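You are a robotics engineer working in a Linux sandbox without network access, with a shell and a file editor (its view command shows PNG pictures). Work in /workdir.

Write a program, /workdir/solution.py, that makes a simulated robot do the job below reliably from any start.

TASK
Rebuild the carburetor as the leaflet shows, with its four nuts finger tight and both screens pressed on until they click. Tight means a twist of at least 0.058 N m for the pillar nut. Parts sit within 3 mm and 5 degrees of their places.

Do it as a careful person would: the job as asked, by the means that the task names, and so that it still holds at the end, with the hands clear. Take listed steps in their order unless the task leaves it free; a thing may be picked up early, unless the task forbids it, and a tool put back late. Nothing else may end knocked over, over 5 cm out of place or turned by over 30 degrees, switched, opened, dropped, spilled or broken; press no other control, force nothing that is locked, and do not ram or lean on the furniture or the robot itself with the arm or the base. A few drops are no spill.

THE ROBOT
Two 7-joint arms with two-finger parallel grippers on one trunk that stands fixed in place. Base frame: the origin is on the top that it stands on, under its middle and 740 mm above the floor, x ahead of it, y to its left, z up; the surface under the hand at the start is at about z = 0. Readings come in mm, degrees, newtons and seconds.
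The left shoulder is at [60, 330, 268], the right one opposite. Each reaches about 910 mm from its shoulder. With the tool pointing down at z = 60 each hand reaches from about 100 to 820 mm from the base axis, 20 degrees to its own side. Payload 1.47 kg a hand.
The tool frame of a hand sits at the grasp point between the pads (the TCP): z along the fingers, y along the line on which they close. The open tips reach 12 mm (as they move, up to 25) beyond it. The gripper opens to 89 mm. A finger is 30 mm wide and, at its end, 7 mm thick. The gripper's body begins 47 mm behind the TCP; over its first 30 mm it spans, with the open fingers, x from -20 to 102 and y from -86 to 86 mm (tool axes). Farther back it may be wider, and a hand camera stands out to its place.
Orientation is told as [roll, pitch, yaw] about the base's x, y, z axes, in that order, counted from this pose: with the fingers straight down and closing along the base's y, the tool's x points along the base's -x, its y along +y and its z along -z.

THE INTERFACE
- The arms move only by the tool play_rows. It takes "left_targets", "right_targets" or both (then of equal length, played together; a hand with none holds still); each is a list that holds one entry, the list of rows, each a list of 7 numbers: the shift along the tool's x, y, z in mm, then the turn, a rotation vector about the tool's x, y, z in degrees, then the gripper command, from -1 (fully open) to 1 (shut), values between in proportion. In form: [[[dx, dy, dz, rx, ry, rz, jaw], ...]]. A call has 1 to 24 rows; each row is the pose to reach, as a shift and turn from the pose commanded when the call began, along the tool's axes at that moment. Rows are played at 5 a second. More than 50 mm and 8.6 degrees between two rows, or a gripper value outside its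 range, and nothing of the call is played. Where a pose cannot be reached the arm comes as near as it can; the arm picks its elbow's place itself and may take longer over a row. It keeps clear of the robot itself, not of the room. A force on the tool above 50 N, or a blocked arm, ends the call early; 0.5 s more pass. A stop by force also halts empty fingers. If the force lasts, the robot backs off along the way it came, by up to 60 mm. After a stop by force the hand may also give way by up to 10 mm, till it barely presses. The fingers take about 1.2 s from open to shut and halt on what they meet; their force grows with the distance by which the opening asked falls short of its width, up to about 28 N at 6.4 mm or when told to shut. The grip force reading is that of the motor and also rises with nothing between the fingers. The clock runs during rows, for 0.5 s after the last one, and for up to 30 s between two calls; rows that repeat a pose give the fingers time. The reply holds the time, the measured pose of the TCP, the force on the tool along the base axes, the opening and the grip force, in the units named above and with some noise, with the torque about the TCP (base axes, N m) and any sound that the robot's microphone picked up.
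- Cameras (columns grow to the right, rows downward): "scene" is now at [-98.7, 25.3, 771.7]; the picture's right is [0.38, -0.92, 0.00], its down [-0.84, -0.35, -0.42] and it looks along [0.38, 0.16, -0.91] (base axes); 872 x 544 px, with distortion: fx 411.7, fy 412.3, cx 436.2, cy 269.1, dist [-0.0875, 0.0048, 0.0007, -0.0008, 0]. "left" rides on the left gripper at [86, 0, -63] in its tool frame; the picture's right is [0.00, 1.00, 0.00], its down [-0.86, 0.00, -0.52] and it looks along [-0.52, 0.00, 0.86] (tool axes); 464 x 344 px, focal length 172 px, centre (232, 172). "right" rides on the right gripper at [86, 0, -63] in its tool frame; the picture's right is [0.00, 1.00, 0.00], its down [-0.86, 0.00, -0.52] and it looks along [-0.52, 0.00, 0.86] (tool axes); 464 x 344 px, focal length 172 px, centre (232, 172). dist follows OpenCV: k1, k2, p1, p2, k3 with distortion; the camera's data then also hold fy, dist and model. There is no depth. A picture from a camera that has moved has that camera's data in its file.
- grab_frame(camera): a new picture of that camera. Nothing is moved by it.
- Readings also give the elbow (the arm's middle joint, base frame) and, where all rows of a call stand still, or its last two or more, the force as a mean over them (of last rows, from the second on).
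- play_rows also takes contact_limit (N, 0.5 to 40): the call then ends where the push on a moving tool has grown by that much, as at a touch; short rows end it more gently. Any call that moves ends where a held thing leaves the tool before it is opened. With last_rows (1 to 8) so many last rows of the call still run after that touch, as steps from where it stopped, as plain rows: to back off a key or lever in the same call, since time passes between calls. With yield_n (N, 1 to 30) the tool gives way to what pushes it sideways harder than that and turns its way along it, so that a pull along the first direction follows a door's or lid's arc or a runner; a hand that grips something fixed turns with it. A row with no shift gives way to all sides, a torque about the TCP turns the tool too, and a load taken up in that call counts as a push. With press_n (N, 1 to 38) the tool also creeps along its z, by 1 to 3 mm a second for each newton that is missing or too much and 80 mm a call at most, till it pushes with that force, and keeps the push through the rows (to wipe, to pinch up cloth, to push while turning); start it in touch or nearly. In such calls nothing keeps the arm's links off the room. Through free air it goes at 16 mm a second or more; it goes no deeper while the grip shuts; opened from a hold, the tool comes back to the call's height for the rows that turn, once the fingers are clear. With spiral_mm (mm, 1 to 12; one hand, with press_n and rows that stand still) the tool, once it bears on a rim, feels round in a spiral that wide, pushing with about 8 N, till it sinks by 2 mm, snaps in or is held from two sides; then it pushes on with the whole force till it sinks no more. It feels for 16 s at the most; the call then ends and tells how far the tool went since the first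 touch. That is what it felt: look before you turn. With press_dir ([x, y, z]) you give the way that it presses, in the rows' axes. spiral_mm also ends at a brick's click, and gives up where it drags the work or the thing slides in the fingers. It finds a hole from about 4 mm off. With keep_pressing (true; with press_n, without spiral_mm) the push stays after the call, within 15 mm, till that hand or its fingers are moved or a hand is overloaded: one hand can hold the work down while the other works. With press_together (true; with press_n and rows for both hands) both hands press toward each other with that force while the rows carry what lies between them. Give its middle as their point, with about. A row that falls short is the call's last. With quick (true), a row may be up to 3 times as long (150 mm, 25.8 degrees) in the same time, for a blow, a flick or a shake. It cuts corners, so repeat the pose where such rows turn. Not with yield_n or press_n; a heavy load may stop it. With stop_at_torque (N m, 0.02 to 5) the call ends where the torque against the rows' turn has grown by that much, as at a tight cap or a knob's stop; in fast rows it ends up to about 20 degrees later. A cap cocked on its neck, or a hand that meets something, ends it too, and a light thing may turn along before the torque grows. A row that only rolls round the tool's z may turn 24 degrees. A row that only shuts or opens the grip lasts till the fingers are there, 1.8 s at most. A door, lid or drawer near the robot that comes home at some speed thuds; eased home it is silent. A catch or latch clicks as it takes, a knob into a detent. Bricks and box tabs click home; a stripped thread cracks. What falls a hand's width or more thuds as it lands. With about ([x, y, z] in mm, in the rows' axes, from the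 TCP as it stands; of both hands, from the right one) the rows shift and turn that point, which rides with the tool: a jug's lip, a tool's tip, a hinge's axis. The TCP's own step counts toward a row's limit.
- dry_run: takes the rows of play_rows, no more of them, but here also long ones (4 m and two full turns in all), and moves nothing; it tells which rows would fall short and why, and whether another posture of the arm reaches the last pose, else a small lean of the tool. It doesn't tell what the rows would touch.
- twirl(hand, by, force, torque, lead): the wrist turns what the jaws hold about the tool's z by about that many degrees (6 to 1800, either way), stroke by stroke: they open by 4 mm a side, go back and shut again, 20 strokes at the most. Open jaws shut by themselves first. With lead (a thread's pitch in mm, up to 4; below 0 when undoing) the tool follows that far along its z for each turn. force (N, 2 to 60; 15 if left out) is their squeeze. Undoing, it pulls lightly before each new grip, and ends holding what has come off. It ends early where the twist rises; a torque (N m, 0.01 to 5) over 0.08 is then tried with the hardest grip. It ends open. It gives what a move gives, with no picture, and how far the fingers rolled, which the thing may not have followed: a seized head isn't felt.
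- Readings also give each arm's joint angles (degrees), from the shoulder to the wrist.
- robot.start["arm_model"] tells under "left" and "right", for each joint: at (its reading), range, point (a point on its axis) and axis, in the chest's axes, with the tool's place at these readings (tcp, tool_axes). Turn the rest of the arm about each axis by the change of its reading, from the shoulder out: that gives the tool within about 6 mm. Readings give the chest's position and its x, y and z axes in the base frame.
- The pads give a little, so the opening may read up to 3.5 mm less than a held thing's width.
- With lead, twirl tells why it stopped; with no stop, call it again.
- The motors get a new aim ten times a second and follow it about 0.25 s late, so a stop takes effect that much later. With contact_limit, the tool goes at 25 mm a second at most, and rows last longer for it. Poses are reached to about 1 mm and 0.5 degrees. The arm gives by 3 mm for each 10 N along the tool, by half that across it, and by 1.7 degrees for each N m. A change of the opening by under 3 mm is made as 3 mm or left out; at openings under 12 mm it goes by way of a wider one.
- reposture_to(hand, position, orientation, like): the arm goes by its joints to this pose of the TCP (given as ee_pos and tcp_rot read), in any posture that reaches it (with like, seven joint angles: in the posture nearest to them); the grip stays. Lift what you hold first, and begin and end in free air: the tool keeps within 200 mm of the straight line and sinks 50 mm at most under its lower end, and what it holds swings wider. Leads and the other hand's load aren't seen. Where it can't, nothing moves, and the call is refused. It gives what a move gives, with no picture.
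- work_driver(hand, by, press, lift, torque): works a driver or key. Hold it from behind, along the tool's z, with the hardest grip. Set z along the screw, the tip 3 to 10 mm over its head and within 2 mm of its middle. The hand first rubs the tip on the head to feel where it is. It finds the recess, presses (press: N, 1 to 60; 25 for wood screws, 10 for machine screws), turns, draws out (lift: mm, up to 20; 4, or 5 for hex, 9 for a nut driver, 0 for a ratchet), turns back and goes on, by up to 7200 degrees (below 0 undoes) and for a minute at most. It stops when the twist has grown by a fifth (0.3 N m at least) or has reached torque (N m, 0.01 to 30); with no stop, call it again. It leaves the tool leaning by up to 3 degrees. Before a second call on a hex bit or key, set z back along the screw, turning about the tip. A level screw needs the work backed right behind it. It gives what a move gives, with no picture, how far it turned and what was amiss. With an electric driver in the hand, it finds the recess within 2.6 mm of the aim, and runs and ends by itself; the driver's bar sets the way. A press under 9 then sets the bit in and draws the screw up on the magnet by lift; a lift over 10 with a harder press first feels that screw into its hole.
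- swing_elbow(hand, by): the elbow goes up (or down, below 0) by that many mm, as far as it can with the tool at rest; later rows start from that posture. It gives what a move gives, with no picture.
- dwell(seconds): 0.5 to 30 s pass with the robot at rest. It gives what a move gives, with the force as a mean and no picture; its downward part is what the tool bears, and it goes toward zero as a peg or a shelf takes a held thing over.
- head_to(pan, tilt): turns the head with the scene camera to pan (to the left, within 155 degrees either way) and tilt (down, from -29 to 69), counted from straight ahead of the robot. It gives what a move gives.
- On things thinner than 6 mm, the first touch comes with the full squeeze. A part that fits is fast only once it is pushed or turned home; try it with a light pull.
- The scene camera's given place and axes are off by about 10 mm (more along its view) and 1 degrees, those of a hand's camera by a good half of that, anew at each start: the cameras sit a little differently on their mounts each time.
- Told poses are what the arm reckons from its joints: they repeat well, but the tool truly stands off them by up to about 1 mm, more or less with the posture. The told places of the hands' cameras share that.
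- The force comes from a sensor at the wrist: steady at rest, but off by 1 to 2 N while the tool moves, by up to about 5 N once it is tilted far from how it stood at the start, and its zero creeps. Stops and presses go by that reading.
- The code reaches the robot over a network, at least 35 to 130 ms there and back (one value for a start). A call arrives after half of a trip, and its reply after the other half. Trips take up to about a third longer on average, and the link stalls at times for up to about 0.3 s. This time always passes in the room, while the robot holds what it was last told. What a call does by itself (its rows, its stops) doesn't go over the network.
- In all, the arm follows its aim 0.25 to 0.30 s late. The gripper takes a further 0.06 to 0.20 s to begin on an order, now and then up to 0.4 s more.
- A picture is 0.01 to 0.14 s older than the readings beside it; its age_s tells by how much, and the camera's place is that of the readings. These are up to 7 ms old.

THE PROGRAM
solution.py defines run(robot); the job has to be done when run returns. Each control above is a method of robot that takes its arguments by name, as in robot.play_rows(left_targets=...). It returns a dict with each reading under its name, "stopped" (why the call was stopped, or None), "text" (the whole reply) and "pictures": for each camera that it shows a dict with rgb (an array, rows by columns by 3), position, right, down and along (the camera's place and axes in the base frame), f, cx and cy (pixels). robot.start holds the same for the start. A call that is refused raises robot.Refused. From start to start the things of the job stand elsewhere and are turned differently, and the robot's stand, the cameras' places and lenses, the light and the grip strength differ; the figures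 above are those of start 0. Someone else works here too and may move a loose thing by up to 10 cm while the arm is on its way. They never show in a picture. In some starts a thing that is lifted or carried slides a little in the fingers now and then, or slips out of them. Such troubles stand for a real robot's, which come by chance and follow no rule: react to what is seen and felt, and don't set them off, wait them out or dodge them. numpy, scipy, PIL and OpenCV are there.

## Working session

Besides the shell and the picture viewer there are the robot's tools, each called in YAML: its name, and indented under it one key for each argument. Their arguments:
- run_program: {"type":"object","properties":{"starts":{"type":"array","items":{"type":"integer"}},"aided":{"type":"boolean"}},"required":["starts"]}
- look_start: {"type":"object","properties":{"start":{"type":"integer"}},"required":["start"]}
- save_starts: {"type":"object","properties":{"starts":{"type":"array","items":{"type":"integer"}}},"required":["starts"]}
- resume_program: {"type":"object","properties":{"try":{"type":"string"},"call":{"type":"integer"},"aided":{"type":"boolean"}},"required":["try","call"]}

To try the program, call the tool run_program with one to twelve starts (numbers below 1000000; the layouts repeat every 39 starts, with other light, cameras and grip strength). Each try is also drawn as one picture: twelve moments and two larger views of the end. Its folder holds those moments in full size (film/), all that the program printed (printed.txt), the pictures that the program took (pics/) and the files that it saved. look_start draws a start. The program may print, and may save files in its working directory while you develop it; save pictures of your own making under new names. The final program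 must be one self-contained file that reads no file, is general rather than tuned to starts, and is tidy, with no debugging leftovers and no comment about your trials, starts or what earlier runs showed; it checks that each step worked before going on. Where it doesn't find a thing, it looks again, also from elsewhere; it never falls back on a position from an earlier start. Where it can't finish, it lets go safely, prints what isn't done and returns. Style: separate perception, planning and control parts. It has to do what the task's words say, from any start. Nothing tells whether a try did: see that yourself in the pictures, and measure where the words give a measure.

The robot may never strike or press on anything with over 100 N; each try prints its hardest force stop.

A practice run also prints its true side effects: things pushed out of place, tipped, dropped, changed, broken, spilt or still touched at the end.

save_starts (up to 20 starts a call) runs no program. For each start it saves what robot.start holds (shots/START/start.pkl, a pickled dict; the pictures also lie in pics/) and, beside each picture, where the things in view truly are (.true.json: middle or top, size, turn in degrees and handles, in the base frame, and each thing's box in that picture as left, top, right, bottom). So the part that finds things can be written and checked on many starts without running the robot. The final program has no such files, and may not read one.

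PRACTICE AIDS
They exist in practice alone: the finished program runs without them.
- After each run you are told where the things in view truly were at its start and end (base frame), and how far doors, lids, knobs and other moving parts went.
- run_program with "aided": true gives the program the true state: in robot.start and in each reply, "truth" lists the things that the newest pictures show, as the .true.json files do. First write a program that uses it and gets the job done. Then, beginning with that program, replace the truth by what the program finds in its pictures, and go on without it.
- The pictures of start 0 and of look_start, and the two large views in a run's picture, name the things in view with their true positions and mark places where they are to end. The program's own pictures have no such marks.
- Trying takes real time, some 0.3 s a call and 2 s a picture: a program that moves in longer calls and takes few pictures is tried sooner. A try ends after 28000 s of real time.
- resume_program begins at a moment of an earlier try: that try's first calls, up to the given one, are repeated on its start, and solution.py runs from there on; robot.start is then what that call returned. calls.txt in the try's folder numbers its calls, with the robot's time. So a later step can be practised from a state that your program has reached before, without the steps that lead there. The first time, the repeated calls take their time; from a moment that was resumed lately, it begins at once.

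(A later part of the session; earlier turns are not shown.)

```bash
cd /workdir/dev; cat p7_job.py; cat build.sh hooks.py
```

```text
class Fitter:
    """Takes the parts one by one and fits them to the body."""

    def __init__(self, crew):
        self.crew, self.room = crew, crew.room
        self.placed, self.last_seen = {}, {}
        self.cover_offset = np.eye(4)
        self.attempt, self.failures = [], []

    def fit(self, seat):
        """Fills a seat and fastens the part there, starting afresh after each setback."""
        setback, setbacks = None, 0
        for _ in range(20):
            try:
                if setback:
                    self.recover(seat, setback)
                setback = None
                if seat not in self.placed:
                    self.advance(seat)
                if seat in self.placed:
                    return self.fasten(seat)
            except Setback as trouble:
                print(f"Setback: {trouble}.")
                note("SETBACK", self.crew.working.pose[:3, 3], self.crew.working.gap)
                setback, setbacks = trouble, setbacks + 1
                if setbacks > 7:
                    break
        raise Setback(f"the {seat.kind.name} could not be fitted")

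    def recover(self, seat, setback):
        """Gets the hand clear and empty, and forgets what is no longer known."""
        arm, room = self.crew.working, self.room
        if isinstance(setback, Lost):
            self.forget(setback.part, setback.near)
        else:
            self.failures += self.attempt
        self.attempt = []
        arm.follow([raised(arm.pose, 45)], pace=0.3)
        if arm.load:
            self.put_aside(arm)
        if isinstance(setback, Lost) and apart(shift(*setback.near), seat.pose(room.body.pose, 0)) < seat.kind.shape.radius:
            self.inspect(seat, setback.part)

    def forget(self, part, near):
        """Marks a part as one that has to be found anew near a place."""
        self.room.things = [thing for thing in self.room.things if thing is not part]
        self.placed = {seat: thing for seat, thing in self.placed.items() if thing is not part}
        self.last_seen[part.kind] = near

    def advance(self, seat):
        """Does what comes next for an empty seat: finds a part, stands it up, moves it aside or mounts it."""
        kind, hold, room = seat.kind, HOLDS[seat.kind], self.room
        parts = [thing for thing in room.things if thing.kind is kind and thing not in self.placed.values()]
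        if not parts or kind in self.last_seen:
            near = self.last_seen.pop(kind, room.body.pose[:2, 3])
            return self.crew.seek(kind, near)
        end = seat.pose(room.body.pose, seat.let_go)
        goals = [(end @ turn(z=yaw), 0.0) for yaw in range(0, 360, kind.period if kind.period > 60 else 15)]
        direct = [transfer for part in parts if part.upright
                  for transfer in plan_transfers(room, self.arm_costs(seat), part, hold, grips_from_above(hold), goals)
                  if kind is not NUT or transfer.pick.chain.can_screw(transfer.posture)]
        transfer = next(filter(None, map(self.first_workable, self.choices(parts, direct))), None)
        if not transfer:
            self.crew.misses.append((kind, parts[0].middle[:2]))
            raise Lost(parts[0], parts[0].middle, "can't be reached")
        if isinstance(transfer, Push):
            self.push(transfer)
        elif transfer in direct:
            self.mount(self.pick(transfer), seat, transfer)
        else:
            self.put_down(self.pick(transfer), transfer.goal, transfer.posture)

    def choices(self, parts, direct):
        """Lists of transfers to choose from: easy direct ones, then those by way of an open spot, then pushes."""
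        yield [transfer for transfer in direct if transfer.pick.cost < 7]
        later = 2 + min((transfer.cost - transfer.pick.cost for transfer in direct), default=0)
        costs = {chain: cost + later for chain, cost in self.arm_costs().items()}
        for part in parts:
            yield direct + plan_detours(self.room, costs, part)
        for part in parts:
            yield plan_pushes(self.room, costs, part)

    def arm_costs(self, seat=None):
        """For each arm, a cost for a change of arms and for screwing close to its own foot."""
        def cramped(arm):
            return seat and seat.kind is NUT and arm.chain.radius(seat.pose(self.room.body.pose, 0)) < 215

        return {arm.chain: 1.5 * (arm is not self.crew.working) + 3 * bool(cramped(arm)) for arm in self.crew.hands}

    def arm_of(self, pick):
        return next(arm for arm in self.crew.arms if arm.chain is pick.chain)

    def first_workable(self, transfers):
        """The best of some transfers that a dry run bears out, or None. Those like failed ones come last."""
        def likeness(transfer, others):
            return sum(transfer.pick.chain is chain and effort(bad, pose, 8, 12) < 1
                       for chain, bad in others for pose in (transfer.pick.pose(), transfer.end))

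        refused, unwound = [], []
        for transfer in sorted(transfers, key=lambda transfer: transfer.cost + 3 * likeness(transfer, self.failures)):
            if len(refused) < 30 and not likeness(transfer, refused):
                pick, arm = transfer.pick, self.arm_of(transfer.pick)
                self.crew.call(arm)
                snag = self.rehearse(arm, transfer)
                if snag is not None and arm not in unwound and (abs(arm.posture[2]) > 60 or len(refused) > 1):
                    self.crew.unwind(arm)
                    unwound.append(arm)
                    snag = self.rehearse(arm, transfer)
                if snag is None:
                    note("PLAN", pick.part.kind.name, pick.part.pose[:2, 3].round(), arm.side, transfer.cost, pick.cost, "lean", round(lean(pick.pose())), round(lean(transfer.end)), "lead", pick.lead.round(), "gap", pick.hold.open_gap, "to", transfer.goal[:3, 3].round(), arm.posture.round())
                    self.attempt = [(arm.chain, pick.pose())]
                    return transfer
                refused.append((arm.chain, snag))
        return None

    def rehearse(self, arm, transfer):
        """The pose of a transfer that a dry run doesn't get to, or None if all is in reach."""
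        pick, end, skin = transfer.pick, transfer.end, hand_skin(transfer.pick.hold.open_gap)
        there = thinned(plan_way(self.room, arm.chain, arm.pose, arm.posture, pick.pose(1), pick.posture, skin), 10)
        onward = [] if isinstance(transfer, Push) else [pick.pose(1), *thinned(plan_way(
            self.room, arm.chain, pick.pose(1), pick.posture, raised(end, 45), transfer.posture, skin, low=True), 11)]
        if arm.reaches(*there, pick.pose(), *onward, end):
            return None
        return end if arm.reaches(*there, pick.pose()) else pick.pose()

    def push(self, transfer):
        """Slides a part over the bench. It may stray from the fingertips' way, so it is looked for afterwards."""
        pick, arm = transfer.pick, self.arm_of(transfer.pick)
        self.crew.travel(arm, pick.pose(1), pick.posture, pick.hold.open_gap)
        if not arm.feel(pick.pose(), pace=0.08):
            arm.feel(transfer.end, limit=20)
            note(" pushed", LOG["reply"]["stopped"], arm.pose[:3, 3] - transfer.end[:3, 3])
            arm.move(pick.pose(), pace=0.3)
        arm.move(pick.pose(1), pace=0.3)
        self.failures += self.attempt
        self.forget(pick.part, transfer.goal[:2, 3])

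    def pick(self, transfer):
        """Takes a part, and returns the arm that holds it."""
        pick = transfer.pick
        arm, part, hold = self.arm_of(pick), pick.part, pick.hold

        def missed(what):
            self.crew.misses.append((part.kind, part.middle[:2]))
            self.failures += self.attempt
            return Lost(part, part.middle, what)

        self.crew.travel(arm, pick.pose(1), pick.posture, hold.open_gap)
        pose = locate(self.crew.look(arm), part)
        if pose is None:
            raise missed("isn't where it was")
        part.pose = pose
        arm.move(pick.pose(1 - 9 / np.linalg.norm(pick.lead)), pace=0.3)
        if arm.feel(pick.pose(), pace=0.08) and effort(arm.pose, pick.pose(), 3, 90) > 1:
            arm.follow([pick.pose(1)], pace=0.3)
            raise missed("is blocked, or has been moved")
        arm.set_gap(hold.width - hold.squeeze)
        if arm.gap > hold.width + 1:
            note(" closing again", arm.gap)
            arm.play([raised(arm.commanded, 0.7)] * 4)
        held = inverse(arm.pose) @ part.pose
        held[1, 3] = 0
        note(" gripped", arm.gap, LOG["reply"][arm.side + "_gripper_force"], arm.force, arm.pose[:3, 3] - pick.pose()[:3, 3])
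        if not hold.fits(arm.gap):
            arm.set_gap(hold.open_gap)
            arm.follow([pick.pose(1)], pace=0.3)
            raise missed("didn't come between the fingers")
        self.room.things.remove(part)
        arm.load = Load(part, held, arm.gap)
        arm.move(shift(*pick.lead) @ arm.commanded, pace=0.3)
        self.attempt = [(arm.chain, transfer.end)]
        return arm

    def put_aside(self, arm):
        """Puts what a hand holds on an open spot, the same way up as it is held."""
        part, grip = arm.load.part, inverse(arm.load.pose)
        rest = np.eye(4) if part.upright else part.shape.grounded(pose_of(axes=part.pose[:3, :3]))
        goals = [(self.room.best_posture(arm.chain, goal @ grip), cost, goal)
                 for goal, cost in open_goals(self.room, part, rest, arm.pose[:2, 3])]
        (posture, _), _, goal = min(goals, key=lambda goal: goal[0][1] + goal[1])
        self.put_down(arm, goal, posture)

    def put_down(self, arm, goal, posture):
        part, end = arm.load.part, goal @ inverse(arm.load.pose)
        self.crew.travel(arm, raised(end, 30), posture)
        arm.feel(raised(end, -4), limit=3)
        part.pose = shift(*(arm.pose @ arm.load.pose)[:2, 3] - goal[:2, 3]) @ goal
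        part.shape = part.kind.shape if part.upright else part.kind.shape.fallen
        note(" put down", (arm.pose @ arm.load.pose)[:3, 3] - goal[:3, 3], arm.force)
        arm.let_go(13)
        self.room.things.append(part)
        arm.rise(45)

    def sight_body(self, view):
        """The body's pose as this hand sees it, by the cover once that is on."""
        covered = any(seat.kind is COVER for seat in self.placed)
        shape, offset = (COVER.shape, self.cover_offset) if covered else (BODY, np.eye(4))
        pose = refine([view], shape, self.room.body.pose @ offset, (1.5, 1.5, 0.5, 0, 0, 0.3))
        note(" site", (pose @ inverse(offset))[:3, 3] - self.room.body.pose[:3, 3], support([view], shape, pose)[0])
        return pose @ inverse(offset)

    def mount(self, arm, seat, transfer):
        """Brings the held part over its seat and feels it in."""
        kind, part, body = seat.kind, arm.load.part, self.room.body.pose
        spin, load = inverse(seat.pose(body, seat.let_go)) @ transfer.goal, arm.load

        def aim(z, offset=np.eye(4)):
            return seat.pose(body, z) @ offset @ spin @ inverse(load.pose)

        def height():
            return (inverse(body) @ arm.pose @ load.pose)[2, 3]

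        self.crew.travel(arm, plan_stand_off(self.room, arm.chain, aim(seat.hover), kind), transfer.posture)
        view = self.crew.look(arm)
        LOG["views"][-1].update(kind=kind.name, held=load.pose, role="hover")
        load.pose = locate_in_hand(view, kind.shape, load.pose, kind.period > 60)
        note(" held", load.pose[:3, 3] - LOG["views"][-1]["held"][:3, 3], arm.gap)
        view.screens.append((inverse(view.tool @ load.pose), part.shape.bounds))
        body = self.sight_body(view)
        arm.move(aim(seat.hover), pace=0.3)
        arm.feel(aim(seat.approach), pace=1.0)
        for offset in FEELING_PATTERN:
            if offset is not FEELING_PATTERN[0]:
                clear = max(height() + 1, seat.enters + 2)
                arm.move(raised(arm.commanded, clear - height()), aim(clear, offset), pace=0.1)
            before = np.inf
            while before - 0.5 > height() > seat.deep_enough:
                before = height()
                if before > seat.past_rim + 1.5:
                    arm.feel(raised(arm.commanded, seat.past_rim - before), limit=3, pace=0.016)
                else:
                    arm.feel(raised(arm.commanded, seat.deepest - before), limit=6)
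                note(" lowered", bool(LOG["reply"]["stopped"]), offset[:2, 3], (inverse(seat.pose(body, 0)) @ arm.pose @ load.pose)[:3, 3], arm.force)
            if height() <= seat.deep_enough:
                break
        else:
            raise Setback(f"the {kind.name} doesn't go in")
        self.record(seat, part, spin)
        if kind is NUT:
            return
        arm.let_go()
        if not seat.bottoms_out:
            self.see_sunk(arm, load.width)
        arm.rise(42)
        if kind is SCREEN:
            return
        view = self.crew.look(arm)
        LOG["views"][-1].update(kind=kind.name, seat=seat.pose(body, seat.home) @ spin, role="after")
        if not shows_seated(view, kind, seat.pose(body, seat.home) @ spin):
            raise Lost(part, part.pose[:3, 3], "doesn't show in its seat")
        if kind is COVER:
            self.cover_offset = inverse(body) @ refine([view], COVER.shape, body, (1, 1, 0.2, 0, 0, 0.5))
            note(" cover offset", self.cover_offset[:3, 3], heading(self.cover_offset))

    def record(self, seat, part, spin=np.eye(4)):
        part.shape, part.pose = seat.kind.shape, seat.pose(self.room.body.pose, seat.home) @ spin
        self.room.things.append(part)
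        self.placed[seat] = part
        self.last_seen.pop(seat.kind, None)

    def inspect(self, seat, part):
        """Finds out whether a part that was lost right over its seat sits in it after all."""
        pose = seat.pose(self.room.body.pose, seat.home)
        if seat.kind in (NUT, SCREEN):
            top = DOME_TOP if seat.kind is SCREEN else seat.home + NUT_HEIGHT
            arm = self.come_over(seat, top + 22, 20 * (seat.kind is SCREEN))
            there = self.touch_top(arm, top - 6)
            arm.follow([raised(arm.pose, 25)], pace=0.3)
        else:
            views = self.crew.look_at(np.array([[*pose[:2, 3], DECK + 5]]), 3.3, (DECK + 115, DECK + 150))
            there = any(shows_seated(view, seat.kind, pose) for view in views)
        note("INSPECT", seat.kind.name, there)
        if there:
            self.record(seat, part)

    def see_sunk(self, arm, width):
        """Makes sure that a part which was let go in its hole has sunk below the fingertips."""
        low = arm.pose
        arm.set_gap(width - 5)
        note(" sunk?", width - arm.gap)
        if arm.gap < width - 3:
            return
        arm.set_gap(width + 9)
        arm.move(raised(low, 22), pace=0.3)
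        arm.set_gap(width - 14)
        for twist in (5, -5, 0):
            if not arm.feel(raised(low, 1.2), limit=9):
                return
            arm.follow([raised(arm.pose, -1) @ turn(z=twist), raised(arm.pose, -1)], pace=0.1)
        raise Setback("a part is stuck in the mouth of its hole")

    def fasten(self, seat):
        if seat.kind is NUT:
            self.screw_down(seat)
        elif seat.kind is SCREEN:
            self.press_on(seat)

    def come_over(self, seat, height, gap):
        """Brings the handiest arm's fingertips to a height over a seat, and returns that arm."""
        at, costs, options = seat.pose(self.room.body.pose, height + tip_reach(gap))[:3, 3], self.arm_costs(seat), []
        for arm in self.crew.hands:
            for yaw in range(-180, 180, 15):
                pose = hand_at(*at, heading(arm.pose) + yaw)
                posture, cost = self.room.best_posture(arm.chain, pose)
                if cost < np.inf and seat.kind is NUT and not arm.chain.can_screw(posture):
                    cost += 10
                options.append((cost + costs[arm.chain] + abs(yaw) / 45, arm, pose, posture))
        _, arm, pose, posture = min(options, key=lambda option: option[0])
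        if arm is self.crew.working and effort(arm.pose, pose, 12, 2) < 1:
            arm.move(raised(arm.commanded, at[2] - arm.commanded[2, 3]), pace=0.3, gap=gap)
        else:
            self.crew.travel(arm, pose, posture, gap)
        return arm

    def touch_top(self, arm, lowest):
        """Feels down to a height over the body. Returns the height at which the fingertips meet something, or 0."""
        def height():
            return arm.pose[2, 3] - tip_reach(arm.gap) - DECK

        return height() if arm.feel(raised(arm.commanded, lowest - height()), limit=3, pace=0.06) else 0

    def screw_down(self, seat):
        """Turns a nut until it is tight, and feels whether it has gone all the way down."""
        arm, hold, nut = self.crew.working, HOLDS[NUT], self.placed[seat]
        if not arm.load:
            arm = self.come_over(seat, seat.rests + NUT_HEIGHT + 18, hold.open_gap)
            if self.touch_top(arm, seat.rests + hold.tips - 2):
                raise Setback("the fingers don't get round a pillar nut")
            arm.set_gap(0)
        start, tight = arm.commanded, False
        for call in range(1, 13):
            tight = arm.twirl(720, FINGER_TIGHT)
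            note(" after twirl", arm.pose[:3, 3] - start[:3, 3], wrap(heading(arm.pose) - heading(start)), arm.gap, arm.posture)
            if arm.gap < hold.width / 2:
                raise Lost(nut, nut.pose[:3, 3], "isn't on its stud")
            if tight:
                break
            arm.follow([pose_of(raised(start, -min(call, 2))[:3, 3], arm.pose[:3, :3])])
        arm.follow([raised(arm.pose, 26)], pace=0.3)
        arm.set_gap(0)
        top = self.touch_top(arm, seat.home + NUT_HEIGHT - 6)
        note(" nut proud", top - seat.home - NUT_HEIGHT, arm.force)
        arm.follow([raised(arm.pose, 25)], pace=0.3)
        if not top:
            raise Lost(nut, nut.pose[:3, 3], "isn't on its stud")
        if not tight or top > seat.home + NUT_HEIGHT + 2.5:
            raise Setback("a pillar nut isn't screwed home")

    def press_on(self, seat):
        """Presses a screen on its dome until it snaps over the trumpet's rim."""
        arm, screen = self.come_over(seat, DOME_TOP + 18, 20), self.placed[seat]
        top = self.touch_top(arm, DOME_TOP - 6)
        note(" touched", top)
        if not top:
            raise Lost(screen, screen.pose[:3, 3], "isn't on its trumpet")
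        snapped = any(arm.press(force) for force in (14, 21, 28, 35))
        note(" pressed", snapped, arm.pose[2, 3] - tip_reach(arm.gap) - DECK, arm.force, LOG["reply"].get("heard"))
        arm.follow([raised(arm.pose, 35)], pace=0.3)
        if not snapped:
            raise Setback("a screen doesn't snap on")

    def stand_down(self):
        """Leaves the hands empty and clear of the work."""
        arm = self.crew.working
        try:
            if arm.load:
                arm.follow([raised(arm.pose, 45)], pace=0.3)
                self.put_aside(arm)
            self.crew.park(arm)
        except Setback as setback:
            print(f"Setback: {setback}.")


def run(robot):
    try:
        crew = Crew(robot)
        crew.survey()
    except Setback as setback:
        print(f"Nothing is fitted: {setback}.")
        return
    work(Fitter(crew), [seat for step in STEPS for seat in step])


def work(fitter, seats):
    """Fills the seats in their order, as far as that can be done."""
    for done, seat in enumerate(seats):
        note("checkpoint", fitter)
        try:
            fitter.fit(seat)
        except Setback as setback:
            print(f"Stopped: {setback}. Not done: {', '.join(left.kind.name for left in seats[done:])}.")
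            break
    else:
        print("The carburetor is rebuilt.")
    fitter.stand_down()
#!/bin/bash
# build.sh dev [extra.py] | final
cd /workdir/dev
if [ "$1" = final ]; then cat p[0-9]_*.py | python3 strip_notes.py > ../solution.py; else cat p[0-9]_*.py $2 hooks.py > ../solution.py; fi
python3 -m py_compile ../solution.py && wc -l ../solution.py; rm -rf ../__pycache__


# ---- development hooks (not part of the final program) ----
import copyreg as _copyreg, pickle as _pickle, time as _time, traceback as _traceback
np.set_printoptions(precision=2, suppress=True, linewidth=170)
LOG = {"views": [], "calls": 0, "t": 0.0}


_print = print


def print(*a):
    _print(*a)
    note("PRINT", *a)


def _save_state(keep):

    class P(_pickle.Pickler):
        def persistent_id(self, o):
            if isinstance(o, Kind): return ("kind", o.name)
            if isinstance(o, Seat): return ("seat", [s for st in STEPS for s in st].index(o))
            if isinstance(o, _Spy): return ("robot", 0)
            if isinstance(o, Shape):
                for k in LARGE_KINDS + SMALL_KINDS:
                    if o is k.shape: return ("shape", k.name)
            if isinstance(o, type) and o.__name__ in globals() and globals()[o.__name__] is o and o.__module__ == __name__: return ("class", o.__name__)
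            return None

        def reducer_override(self, o):
            if type(o).__module__ == __name__ and not isinstance(o, type) and type(o).__name__ != "function":
                return _copyreg._reconstructor, (type(o), object, None), o.__dict__
            return NotImplemented
    with open(f"state_{LOG['calls']}.pkl", "wb") as out:
        P(out).dump(keep)


def resumed(robot, run, call):
    import glob
    kinds = {k.name: k for k in LARGE_KINDS + SMALL_KINDS}

    class U(_pickle.Unpickler):
        def persistent_load(self, i):
            return {"kind": lambda n: kinds[n], "shape": lambda n: kinds[n].shape, "robot": lambda n: robot, "seat": lambda n: [s for st in STEPS for s in st][n], "class": lambda n: globals()[n]}[i[0]](i[1])
    f = U(open(f"/workdir/runs/{run}/state_{call}.pkl", "rb")).load()
    LOG["crew"], LOG["calls"] = f.crew, call
    for a in f.crew.arms:
        a.read(robot.start)
    robot.start.setdefault("pictures", {})["left"] = robot.grab_frame(camera="left")["pictures"]["left"]
    return f


def note(*a):
    if a[0] == "checkpoint":
        return _save_state(a[1])
    with open("notes.txt", "a") as out:
        _print(f"[{LOG['calls']} {LOG['t']:.0f}s]", *[np.round(x, 2) if isinstance(x, (float, np.floating)) else x for x in a], file=out)


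class _Spy:
    def __init__(self, robot):
        self._r, self.start, self.Refused = robot, robot.start, robot.Refused

    def __getattr__(self, name):
        def call(**k):
            LOG["calls"] += 1
            try:
                r = getattr(self._r, name)(**k)
            except self.Refused as e:
                LOG["calls"] -= 1
                note("REFUSED", name, str(e)[:200])
                raise
            LOG["t"] = r.get("t", LOG["t"])
            if name == "grab_frame":
                LOG["picture"] = r["pictures"][k["camera"]]
            else:
                LOG["reply"] = r
            if "passed its limit" in (r.get("stopped") or ""):
                note("FORCE STOP", name, r["stopped"][:110])
            return r
        return call


_look = Arm.look


def _logged_look(self, screens=()):
    LOG["tag"] = __import__("sys")._getframe(2).f_code.co_name
    v = _look(self, screens)
    p = dict(LOG["picture"])
    p["rgb"] = cv2.imencode(".png", p["rgb"])[1]
    LOG["views"].append(dict(call=LOG["calls"], side=self.side, tool=v.tool, pose=self.pose, gap=self.gap, picture=p, posture=self.posture, mount=self.mount, tag=LOG.get("tag")))
    return v


Arm.look = _logged_look
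Arm.force = property(lambda self: np.array(LOG["reply"].get(self.side + "_ft_force", 0)))
_init = Crew.__init__


def _logged_init(self, robot):
    LOG["crew"] = self
    _init(self, robot)


Crew.__init__ = _logged_init
_run = run


def run(robot):
    t0 = _time.time()
    try:
        _run(_Spy(robot))
    except Exception:
        note('CRASH', _traceback.format_exc()[-1500:]); _print(_traceback.format_exc().strip().split("\n")[-1][-90:])
    finally:
        f = LOG.get("crew")
        out = dict(views=LOG["views"], start={k: v for k, v in robot.start.items() if k != "pictures"})
        if f is not None and hasattr(f, "room"):
            out.update(body=f.room.body.pose, mounts={a.side: a.mount for a in f.arms}, whites={a.side: a.white for a in f.arms}, leaflet=f.room.leaflet.pose)
        _pickle.dump(out, open("log.pkl", "wb"))
        note("real", _time.time() - t0, "cpu", _time.process_time(), "wall", _time.strftime("%H:%M:%S"))
```

```bash
cd /workdir/dev; sed -n 1,400p p4_plan.py
```

```text
# ======================================================================================
# Planning
# ======================================================================================

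def about_z(a):
    c, s, o = np.cos(a), np.sin(a), np.zeros_like(a)
    return np.stack([c, -s, o, s, c, o, o, o, o + 1], -1).reshape(*np.shape(a), 3, 3)


def about_y(a):
    c, s, o = np.cos(a), np.sin(a), np.zeros_like(a)
    return np.stack([c, o, s, o, o + 1, o, -s, o, c], -1).reshape(*np.shape(a), 3, 3)


def strain(margin, ample, least):
    """A cost that is 0 where a margin is ample, 1 where it is least and endless below that."""
    return np.where(margin < least, np.inf, (np.maximum(ample - margin, 0) / (ample - least)) ** 2)


class Chain:
    """The kinematics of a seven-joint arm whose joint axes are upright and level by turns."""

    def __init__(self, model, chest):
        points, axes = np.array(model["point"], float), unit(np.array(model["axis"], float))
        tool = pose_of(model["tcp"], np.array(model["tool_axes"]).T)
        for k in reversed(range(7)):
            undo = shift(*points[k]) @ turn(*(-model["at"][k] * axes[k])) @ shift(*-points[k])
            points[k:], axes[k:], tool = carry(undo, points[k:]), axes[k:] @ undo[:3, :3].T, undo @ tool
        self.limits, self.signs = np.array(model["range"], float), np.sign(axes.sum(1))
        self.shoulder, self.tool_axes = points[0] + chest, tool[:3, :3]
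        self.upper, self.fore, self.hand = points[3] - points[0], points[4] - points[3], tool[:3, 3] - points[4]

    def bones(self, postures):
        """The elbow, the forearm's knee, the wrist and the flange for each posture."""
        q = np.radians(postures * self.signs).T
        upper = about_z(q[0]) @ about_y(q[1]) @ about_z(q[2])
        fore = upper @ about_y(q[3])
        hand = fore @ about_z(q[4]) @ about_y(q[5])
        elbow = self.shoulder + upper @ self.upper
        wrist = elbow + fore @ self.fore
        return elbow, elbow + fore @ (self.fore * [1, 0, 0.3]), wrist, wrist + hand @ (self.hand * [1, 0, 0.2])

    def postures(self, pose):
        """Joint angles that bring the tool to a pose, for many angles of the last joint."""
        last = np.radians(np.arange(-171.0, 172, 3))
        hand = pose[:3, :3] @ self.tool_axes.T @ about_z(-last)
        to_wrist = pose[:3, 3] - hand @ self.hand - self.shoulder
        upper, fore = np.linalg.norm(self.upper), np.linalg.norm(self.fore)
        found = []
        with np.errstate(invalid="ignore", divide="ignore"):
            bend = np.arccos(((to_wrist ** 2).sum(1) - upper ** 2 - fore ** 2) / (2 * upper * fore))
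            bend += np.arctan2(*self.upper[::2]) - np.arctan2(*self.fore[::2])
            way, way_in_fore = unit(to_wrist), unit(self.upper @ about_y(bend) + self.fore)
            hinge = hand[:, :, 1]
            along = (way * hinge).sum(1, keepdims=True)
            first = unit(way - along * hinge)
            cosine = way_in_fore[:, 2:] / np.sqrt(1 - along ** 2)
            for side in (1, -1):
                z = cosine * first + side * np.sqrt(1 - cosine ** 2) * np.cross(hinge, first)
                y = unit(np.cross(z, way)) * np.sign(way_in_fore[:, :1])
                forearm = np.stack([np.cross(y, z), y, z], -1)
                u, w = forearm @ about_y(-bend), np.swapaxes(forearm, 1, 2) @ hand
                s = np.where(u[:, 2, 0] < 0, 1, -1)
                found.append(np.c_[np.arctan2(s * u[:, 1, 2], s * u[:, 0, 2]), s * np.arccos(u[:, 2, 2]),
                                   np.arctan2(s * u[:, 2, 1], -s * u[:, 2, 0]), bend,
                                   np.arctan2(-w[:, 0, 1], w[:, 1, 1]), np.arctan2(-w[:, 2, 0], w[:, 2, 2]), last])
        found = np.degrees(np.vstack(found)) * self.signs
        return found[((found > self.limits[:, 0]) & (found < self.limits[:, 1])).all(1)]

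    def awkwardness(self, postures):
        """A cost for joints near their limits, an outstretched arm and an elbow that hangs sideways."""
        elbow, _, wrist, _ = self.bones(postures)
        margins = np.minimum(postures - self.limits[:, 0], self.limits[:, 1] - postures)
        cost = 2 * strain(margins, np.array([20, 15, 15, 13, 15, 15, 30]), 3.5).sum(1)
        cost += 3 * strain(postures[:, 3], 55, 28) + 3 * strain(-np.abs(postures[:, 4]), -50, -100)
        normal = unit(np.cross(elbow - self.shoulder, wrist - self.shoulder))
        sag = np.degrees(np.arcsin(np.abs(normal[:, 2])))
        return np.where(elbow[:, 2] < self.shoulder[2] + 20, np.inf, cost + 4 * strain(-sag, 0, -45))

    def can_screw(self, posture):
        """Whether the last joint has room for a full stroke clockwise."""
        return self.limits[6, 1] - self.signs[6] * posture[6] > 220

    def bearing(self, pose):
        return np.degrees(np.arctan2(*(pose[:2, 3] - self.shoulder[:2])[::-1]))

    def radius(self, pose):
        return np.linalg.norm(pose[:2, 3] - self.shoulder[:2])

    def place(self, radius, bearing, z):
        return np.r_[self.shoulder[:2] + carry(turn(z=bearing), (radius, 0, 0))[:2], z]


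WORK_REACH = np.array([300, 410])


class Room:
    """Where things are, and what the arms must keep clear of."""

    def __init__(self, chains, body):
        pole = [Drum(52, 0, 60), Box((-60, -27, 0), (30, 27, 340)), Box((-160, -35, 300), (10, 35, 850))]
        column = [Drum(64, 0, 15), Drum(54, 0, 200), Drum(62, 200, 330)]
        self.pole = Thing(Shape(pole), np.eye(4))
        self.columns = {chain: Thing(Shape(column), shift(*chain.shoulder[:2])) for chain in chains}
        self.idle_arms = {chain: Thing(Shape([Drum(136, 197, 620)]), shift(*chain.shoulder[:2])) for chain in chains}
        # The robot keeps its hands farther from itself than a touch would need.
        round_pole = [Drum(60, 0, 68), Box((-68, -35, 0), (38, 35, 340)), Box((-168, -43, 292), (18, 43, 850))]
        round_column = Shape([Drum(73, 0, 60, top_radius=77), Drum(75, 60, 190), Drum(83, 190, 350)])
        self.shunned = [Thing(Shape(round_pole), np.eye(4)), *(Thing(round_column, c.pose) for c in self.columns.values())]
        self.body = Thing(BODY_BLOCK, body)
        wall = Box((385, -2000, 0), (500, 2000, 1000))
        next_station = [Box((-90, -1400, 0), (400, -545, 190)), Box((-95, -545, 0), (160, -475, 75)),
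                        Box((-95, -475, 0), (160, -422, 40)), Box((160, -545, 0), (215, -442, 190))]
        self.bench = Thing(Shape([wall, *next_station]), raised(body, -DECK))
        self.leaflet = Thing(Shape([Box((0, -300, 0), (60, 300, 320))]), body @ shift(215, 0, -DECK) @ LEAFLET_LEAN)
        self.things = []

    def count(self, kind):
        return sum(thing.kind is kind for thing in self.things)

    def work_area(self):
        """The middle of the place where the parts are laid out."""
        return self.body.pose[:2, 3] + (30, 15)

    def screens(self):
        """Boxes that hide what lies behind them, each with the way into its frame."""
        corners = [(-50, -72), (90, -72), (90, 72), (-50, 72), (-50, -72)]
        body = [Box((*a, -14), (*b, 0)) for a, b in zip(corners, corners[1:])]
        body += [Box((-50, -72, -16), (90, 72, -14)), Box((-30, -72, -DECK), (80, 72, -16))]
        return [*((inverse(self.body.pose), box) for box in body), (np.eye(4), Box((-40, -25, 0), (28, 25, 330))),
                *((inverse(column.pose), Box((-45, -45, 0), (45, 45, 300))) for column in self.columns.values())]

    def is_bench(self, points):
        """Which level places a loose part may lie on."""
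        places = points * [1, 1, 0] + [0, 0, 10]
        local, behind = carry(inverse(self.body.pose), places), carry(LEAFLET_LEAN @ inverse(self.leaflet.pose), places)
        free = (local[..., 1] > -405) & (local[..., 0] < 360) & (points[..., 0] > 15)
        free &= (np.abs(local[..., 0] - 15) > 66) | (np.abs(local[..., 1]) > 86)
        free &= (behind[..., 0] < 0) | (np.abs(behind[..., 1]) > 208)
        for thing in [self.pole, *self.columns.values()]:
            free &= thing.distance(places) > 11
        return free

    def grounds(self, kind):
        """Where a part of a kind may rest: on the bench, on the flat top of a thing, or in a hole of its block."""
        def top_of(thing):
            height = thing.pose[2, 3] + thing.shape.solids[0].high[2]
            return Ground(height, lambda points: thing.distance(points * [1, 1, 0] + height * UP) < 1, thing)

        def holes_of(block):
            holes = carry(block.pose, [(*at, 0) for at in RACK_HOLES])[:, :2]
            return Ground(RACK_FLOOR, lambda points: np.linalg.norm(points[..., None, :2] - holes, axis=-1).min(-1) < 3, block)

        flat = [self.body, *(thing for thing in self.things if thing.kind in (COVER, JET_BLOCK, NUT_BLOCK))]
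        racks = [thing for thing in flat if thing.kind is JET_BLOCK and kind is EMULSION]
        return [Ground(0.0, self.is_bench), *map(top_of, flat), *map(holes_of, racks)]

    def bench_cells(self, middle, reach):
        """Places spread over the bench within a reach, or two, of a middle, at the height of a small part."""
        cells = Chart(middle - reach, middle + reach, 25).points(25).reshape(-1, 3)
        return cells[self.is_bench(cells) & (np.abs(cells[:, :2] - middle) <= reach).all(1)]

    def other_arms(self, chain):
        return [idle for other, idle in self.idle_arms.items() if other is not chain]

    def nearness(self, poses, skin, things, ample, least):
        """For each pose of something with that skin, a cost for coming near the bench or some things."""
        points = carry(poses, skin)
        cost = np.where(points[..., 2].min(1) < least, np.inf, 0.0)
        for thing in things:
            near = (thing.distance(poses[:, :3, 3]) < 165 + ample) & (cost < np.inf)
            if near.any():
                local = carry(inverse(thing.pose), points[near])
                near_points = np.linalg.norm(local, axis=-1) < thing.shape.span + ample
                room = np.full(near_points.shape, np.inf)
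                for solid in thing.shape.solids:
                    room[near_points] = solid.distance(local[near_points])
                    cost[near] += 3 * strain(room.min(1), ample, least)
        return cost

    def hand_cost(self, chain, poses, skin, ample=14.0, least=0.3, leave_out=()):
        things = [*self.shunned, *self.other_arms(chain), self.body, self.bench, self.leaflet, *self.things]
        return self.nearness(poses, skin, [thing for thing in things if thing not in leave_out], ample, least)

    def part_cost(self, poses, skin, leave_out):
        things = [self.pole, *self.columns.values(), self.body, self.bench, self.leaflet, *self.things]
        return self.nearness(poses, skin, [thing for thing in things if thing not in leave_out], 6, -1)

    def cramped(self, chain, poses, skin):
        """Which poses leave the hand too little room for moving fast."""
        return self.hand_cost(chain, np.asarray(poses), skin, 15, 14) == np.inf

    def arm_cost(self, chain, postures, pose):
        """For each posture, a cost for what the arm's links come near, its own shoulder included."""
        bones = np.array(chain.bones(postures))
        points = np.concatenate([bones[:-1] + share * np.diff(bones, axis=0) for share in (0.25, 0.5, 0.75, 1)])
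        others = [self.pole, *self.other_arms(chain), *(column for other, column in self.columns.items() if other is not chain)]
        room = np.min([thing.distance(points) for thing in [*others, self.body, self.bench, self.leaflet]], axis=(0, 1))
        room = np.minimum(room, points[..., 2].min(0) - 25)
        housing = chain.shoulder + about_z(np.radians(postures[:, 0] * chain.signs[0])) @ [0, 78 * chain.signs[0], 0]
        balls = [(bones[2], 50), (bones[3], 42), (carry(pose, (0, 0, -110)), 55), (carry(pose, (80, 0, -80)), 30)]
        own = [self.columns[chain].distance(middle) - radius for middle, radius in balls[:2]]
        own += [np.linalg.norm(middle - housing, axis=1) - 52 - radius for middle, radius in balls]
        return 3 * strain(room, 110, 55) + 3 * strain(np.min(own, axis=0), 35, 2)

    def best_posture(self, chain, pose):
        """The best posture for a pose and its cost, which is endless if there is none."""
        postures = chain.postures(pose)
        cost = chain.awkwardness(postures)
        postures, cost = postures[cost < np.inf], cost[cost < np.inf]
        if not len(postures):
            return None, np.inf
        cost += self.arm_cost(chain, postures, pose)
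        return postures[cost.argmin()], cost.min()


def effort(a, b, pitch, angle):
    """How many steps of that length or angle lead from one pose to another."""
    return max(np.linalg.norm(b[:3, 3] - a[:3, 3]) / pitch, np.linalg.norm(rotation_vector(b @ inverse(a))) / angle)


TALLEST_PART = 52.0


def plan_way(room, chain, start, posture, goal, goal_posture, skin, low=False):
    """Poses that swing round the arm's foot to a goal and rise where something is in the way.

    The hand turns the way that its last joint allows. A low way stays near the bench for as long as it can.
    """
    sweep = wrap(chain.bearing(goal) - chain.bearing(start))
    swing = sweep - chain.signs[6] * ((0 if goal_posture is None else goal_posture[6]) - posture[6])
    swing += wrap(heading(goal) - heading(start) - swing)
    unswung, radii, heights = turn(z=-swing) @ goal, (chain.radius(start), chain.radius(goal)), (start[2, 3], goal[2, 3])
    best = np.inf, None

    def height(share):
        from_top = share if heights[0] > heights[1] else 1 - share
        return min(heights) + (not low) * np.ptp(heights) * (1 - from_top ** 2)

    for detour, bulge in enumerate((0, 70, -70, 140, -140)):
        if best[0] <= 2 + detour:
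            break
        length = np.hypot(abs(radii[1] - radii[0]) + 2 * abs(bulge), np.radians(sweep) * max(radii))
        shares = np.linspace(0, 1, 2 + int(max(length / 22, abs(swing) / 15, effort(start, unswung, np.inf, 12))))
        way = np.array([pose_of(
            chain.place(np.interp(s, (0, 1), radii) + bulge * np.sin(np.pi * s), chain.bearing(start) + s * sweep, height(s)),
            (turn(z=s * swing) @ between(start, unswung, s))[:3, :3]) for s in shares])
        way[:, 2, 3] += np.maximum(TALLEST_PART + 6 - carry(way, skin)[..., 2].min(1), 0)
        blocked = np.arange(len(way))
        while len(blocked) and way[:, 2, 3].max() < 400:
            blocked = blocked[room.cramped(chain, way[blocked], skin)]
            way[blocked, 2, 3] += 18
        ticks = np.arange(len(way))
        way[:, 2, 3] = (way[:, 2, 3] - 35 * np.maximum(np.abs(ticks - ticks[:, None]) - 1, 0)).max(1)
        cost = max(min(room.best_posture(chain, pose)[1], 30) for pose in way[::2])
        cost += 50 * len(blocked) + detour + max(way[:, 2, 3].max() - max(*heights, 220), 0) / 40
        best = min(best, (cost, way), key=lambda pair: pair[0])
    return [*best[1], goal]


def thinned(way, count):
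    return [way[k] for k in np.unique(np.linspace(0, len(way) - 1, count).round().astype(int))]


LOOKING_GAP = 30.0


def viewpoint(room, chain, pose):
    """The posture in which the hand can look from a pose, or None."""
    posture, cost = room.best_posture(chain, pose)
    return posture if cost < 2 and room.hand_cost(chain, pose[None], hand_skin(LOOKING_GAP), 40, 16)[0] < np.inf else None


def plan_body_views(room, chain, higher=0.0):
    """Poses, with their postures, that show the body to a hand's camera from well apart."""
    middle, stops = room.body.pose @ shift(20), []
    for swing, along, aside, height in ((-120, -30, 0, 72), (-60, -10, 50, 95), (0, -40, -50, 80),
                                        (60, 10, -20, 110), (120, -35, 45, 75)):
        pose = hand_at(*middle[:2, 3], DECK + height + higher, chain.bearing(middle) + swing) @ shift(along, aside)
        for outward in (0, 20, -20, 40, -40):
            moved = nudged(pose, np.r_[outward * unit(middle[:2, 3] - chain.shoulder[:2]), 0, 0, 0, 0])
            posture = viewpoint(room, chain, moved)
            if posture is not None:
                stops.append((moved, posture))
                break
    return stops


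def plan_survey(room, chains, view, cells, need, height=185.0, most=28):
    """For each arm, poses and postures that together show the cells with the needed pixels a square mm."""
    if not len(cells):
        return {chain: [] for chain in chains}
    low, high = cells.min(0) - 60, cells.max(0) + 61
    places = [(x, y) for x in np.arange(max(low[0], 140), max(high[0], 141), 60) for y in np.arange(low[1], high[1], 60)]
    poses = [hand_at(x, y, height, yaw) for x, y in places for yaw in range(0, 360, 45)]
    walls = [room.body, room.pole, *room.columns.values()]
    gains = np.zeros((len(poses), len(cells)), np.float32)
    for pose, gain in zip(poses, gains):
        camera = pose @ CAMERA_MOUNT
        points, way = carry(inverse(camera), cells), unit(camera[:3, 3] - cells)
        uv = view.pixels(points)
        seen = np.flatnonzero(((uv > 25) & (uv < view.size - 25)).all(1) & (way[:, 2] > 0.66))
        rays = (cells[seen] + way[seen] * np.array([15, 40, 70, 100, 130, 170])[:, None, None]).reshape(-1, 3)
        seen = seen[np.min([wall.distance(rays) for wall in walls], axis=0).reshape(6, -1).min(0) > 3]
        gain[seen] = np.minimum(view.focal[0] ** 2 * (camera[2, 3] - cells[seen, 2]) / points[seen, 2] ** 3, need / 2.2)
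    need, tours, worth = np.full(len(cells), need, np.float32), {chain: [] for chain in chains}, None
    while sum(map(len, tours.values())) < most:
        if worth is None:
            worth = np.minimum(gains, need).sum(1)
        k = worth.argmax()
        if worth[k] < max(0.3, 0.004 * len(cells)):
            break
        for chain in sorted(chains, key=lambda c: np.linalg.norm(poses[k][:2, 3] - c.shoulder[:2])):
            posture = viewpoint(room, chain, poses[k])
            if posture is not None and abs(posture[6]) < 140:
                tours[chain].append((poses[k], posture))
                need, worth = np.maximum(need - gains[k], 0), None
                break
        gains[k] = 0
        if worth is not None:
            worth[k] = 0
    return tours


def in_short_order(stops, pose, posture):
    """The stops in an order that wastes little travel."""
    def length(order):
        way = [(pose, posture), *order]
        return sum(max(apart(a, b) / ROW_SHIFT, abs(p[6] - q[6]) / ROW_TURN) for (a, p), (b, q) in zip(way, way[1:]))

    while True:
        orders = [stops[:i] + stops[i:j][::-1] + stops[j:] for j in range(len(stops) + 1) for i in range(j - 1)]
        best = min(orders, key=length, default=stops)
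        if length(best) > length(stops) - 0.1:
            return stops
        stops = best


@dataclass(frozen=True)
class Hold:
    """How a kind of part is held. Heights count from its foot."""
    width: float          # between the pads
    zone: tuple           # the heights between which the pads can bear on it
    tips: float           # the height of the fingertips when it is held from above
    yaws: tuple = tuple(range(0, 360, 15))
    floor: float = 0.0    # the fingertips must stay above this
    along: float = 0.0
    squeeze: float = 99.0
    narrowest: float = 0.0  # the least width, where it depends on how the part lies
    spare: float = 13.0   # how much wider the fingers open to get round it

    @property
    def open_gap(self):
        return self.width + self.spare

    def fits(self, gap):
        return (self.narrowest or self.width) - 5.5 < gap < self.width + 2.5


HOLDS = {CHOKE: Hold(37.5, (1, 25), 13),
         BOOSTER: Hold(37.5, (1, 23), 12, (0, 15, 30, 150, 165, 180, 195, 210, 330, 345)),
         EMULSION: Hold(10, (34, 48), 32),
         JET: Hold(8, (15, 28), 16),
         FLOAT: Hold(28, (3, 23), 14, (0, 180)),
         SPRING: Hold(15, (1, 20), 10.5),
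         PLUNGER: Hold(10.6, (26, 36), 26.5, floor=12),
         COVER: Hold(22, (7, 23), 9, (0, 180), floor=6, along=21),
         TRUMPET: Hold(48.5, (33, 36), 22, floor=5),
         NUT: Hold(12, (5, 46), 35, tuple(range(0, 360, 60))),
         SCREEN: Hold(56, (1, 11), 3.5, squeeze=4.5, narrowest=54)}
OTHER_HOLDS = {BOOSTER: Hold(46, (1, 23), 12, (45, 60, 75, 90, 105, 120, 135, 225, 240, 255, 270, 285, 300, 315), narrowest=37.5),
               FLOAT: Hold(66, (3, 22), 14, (90, 270)),
               NUT: Hold(13.8, (20, 46), 35, tuple(range(30, 360, 60)), narrowest=12)}


@dataclass(frozen=True, eq=False)
class Seat:
    """Where a part goes on the body. The heights are those of its foot."""
    kind: Kind
    at: tuple
    home: float
    enters: float = 0.0   # where it meets the rim, or the studs
    hover: float = STUD_TOP + 9
    yaw: float = 0.0
    proud: float = 0.0    # how far over its home it stays until it is fastened

    @property
    def rests(self):
        return self.home + self.proud

    @property
    def let_go(self):
        """The height at which the hand lets go: where the part rests, or where the fingertips come near the body."""
        return max(self.rests, 1.5 - HOLDS[self.kind].tips)

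    @property
    def bottoms_out(self):
        return self.let_go == self.rests

    @property
```

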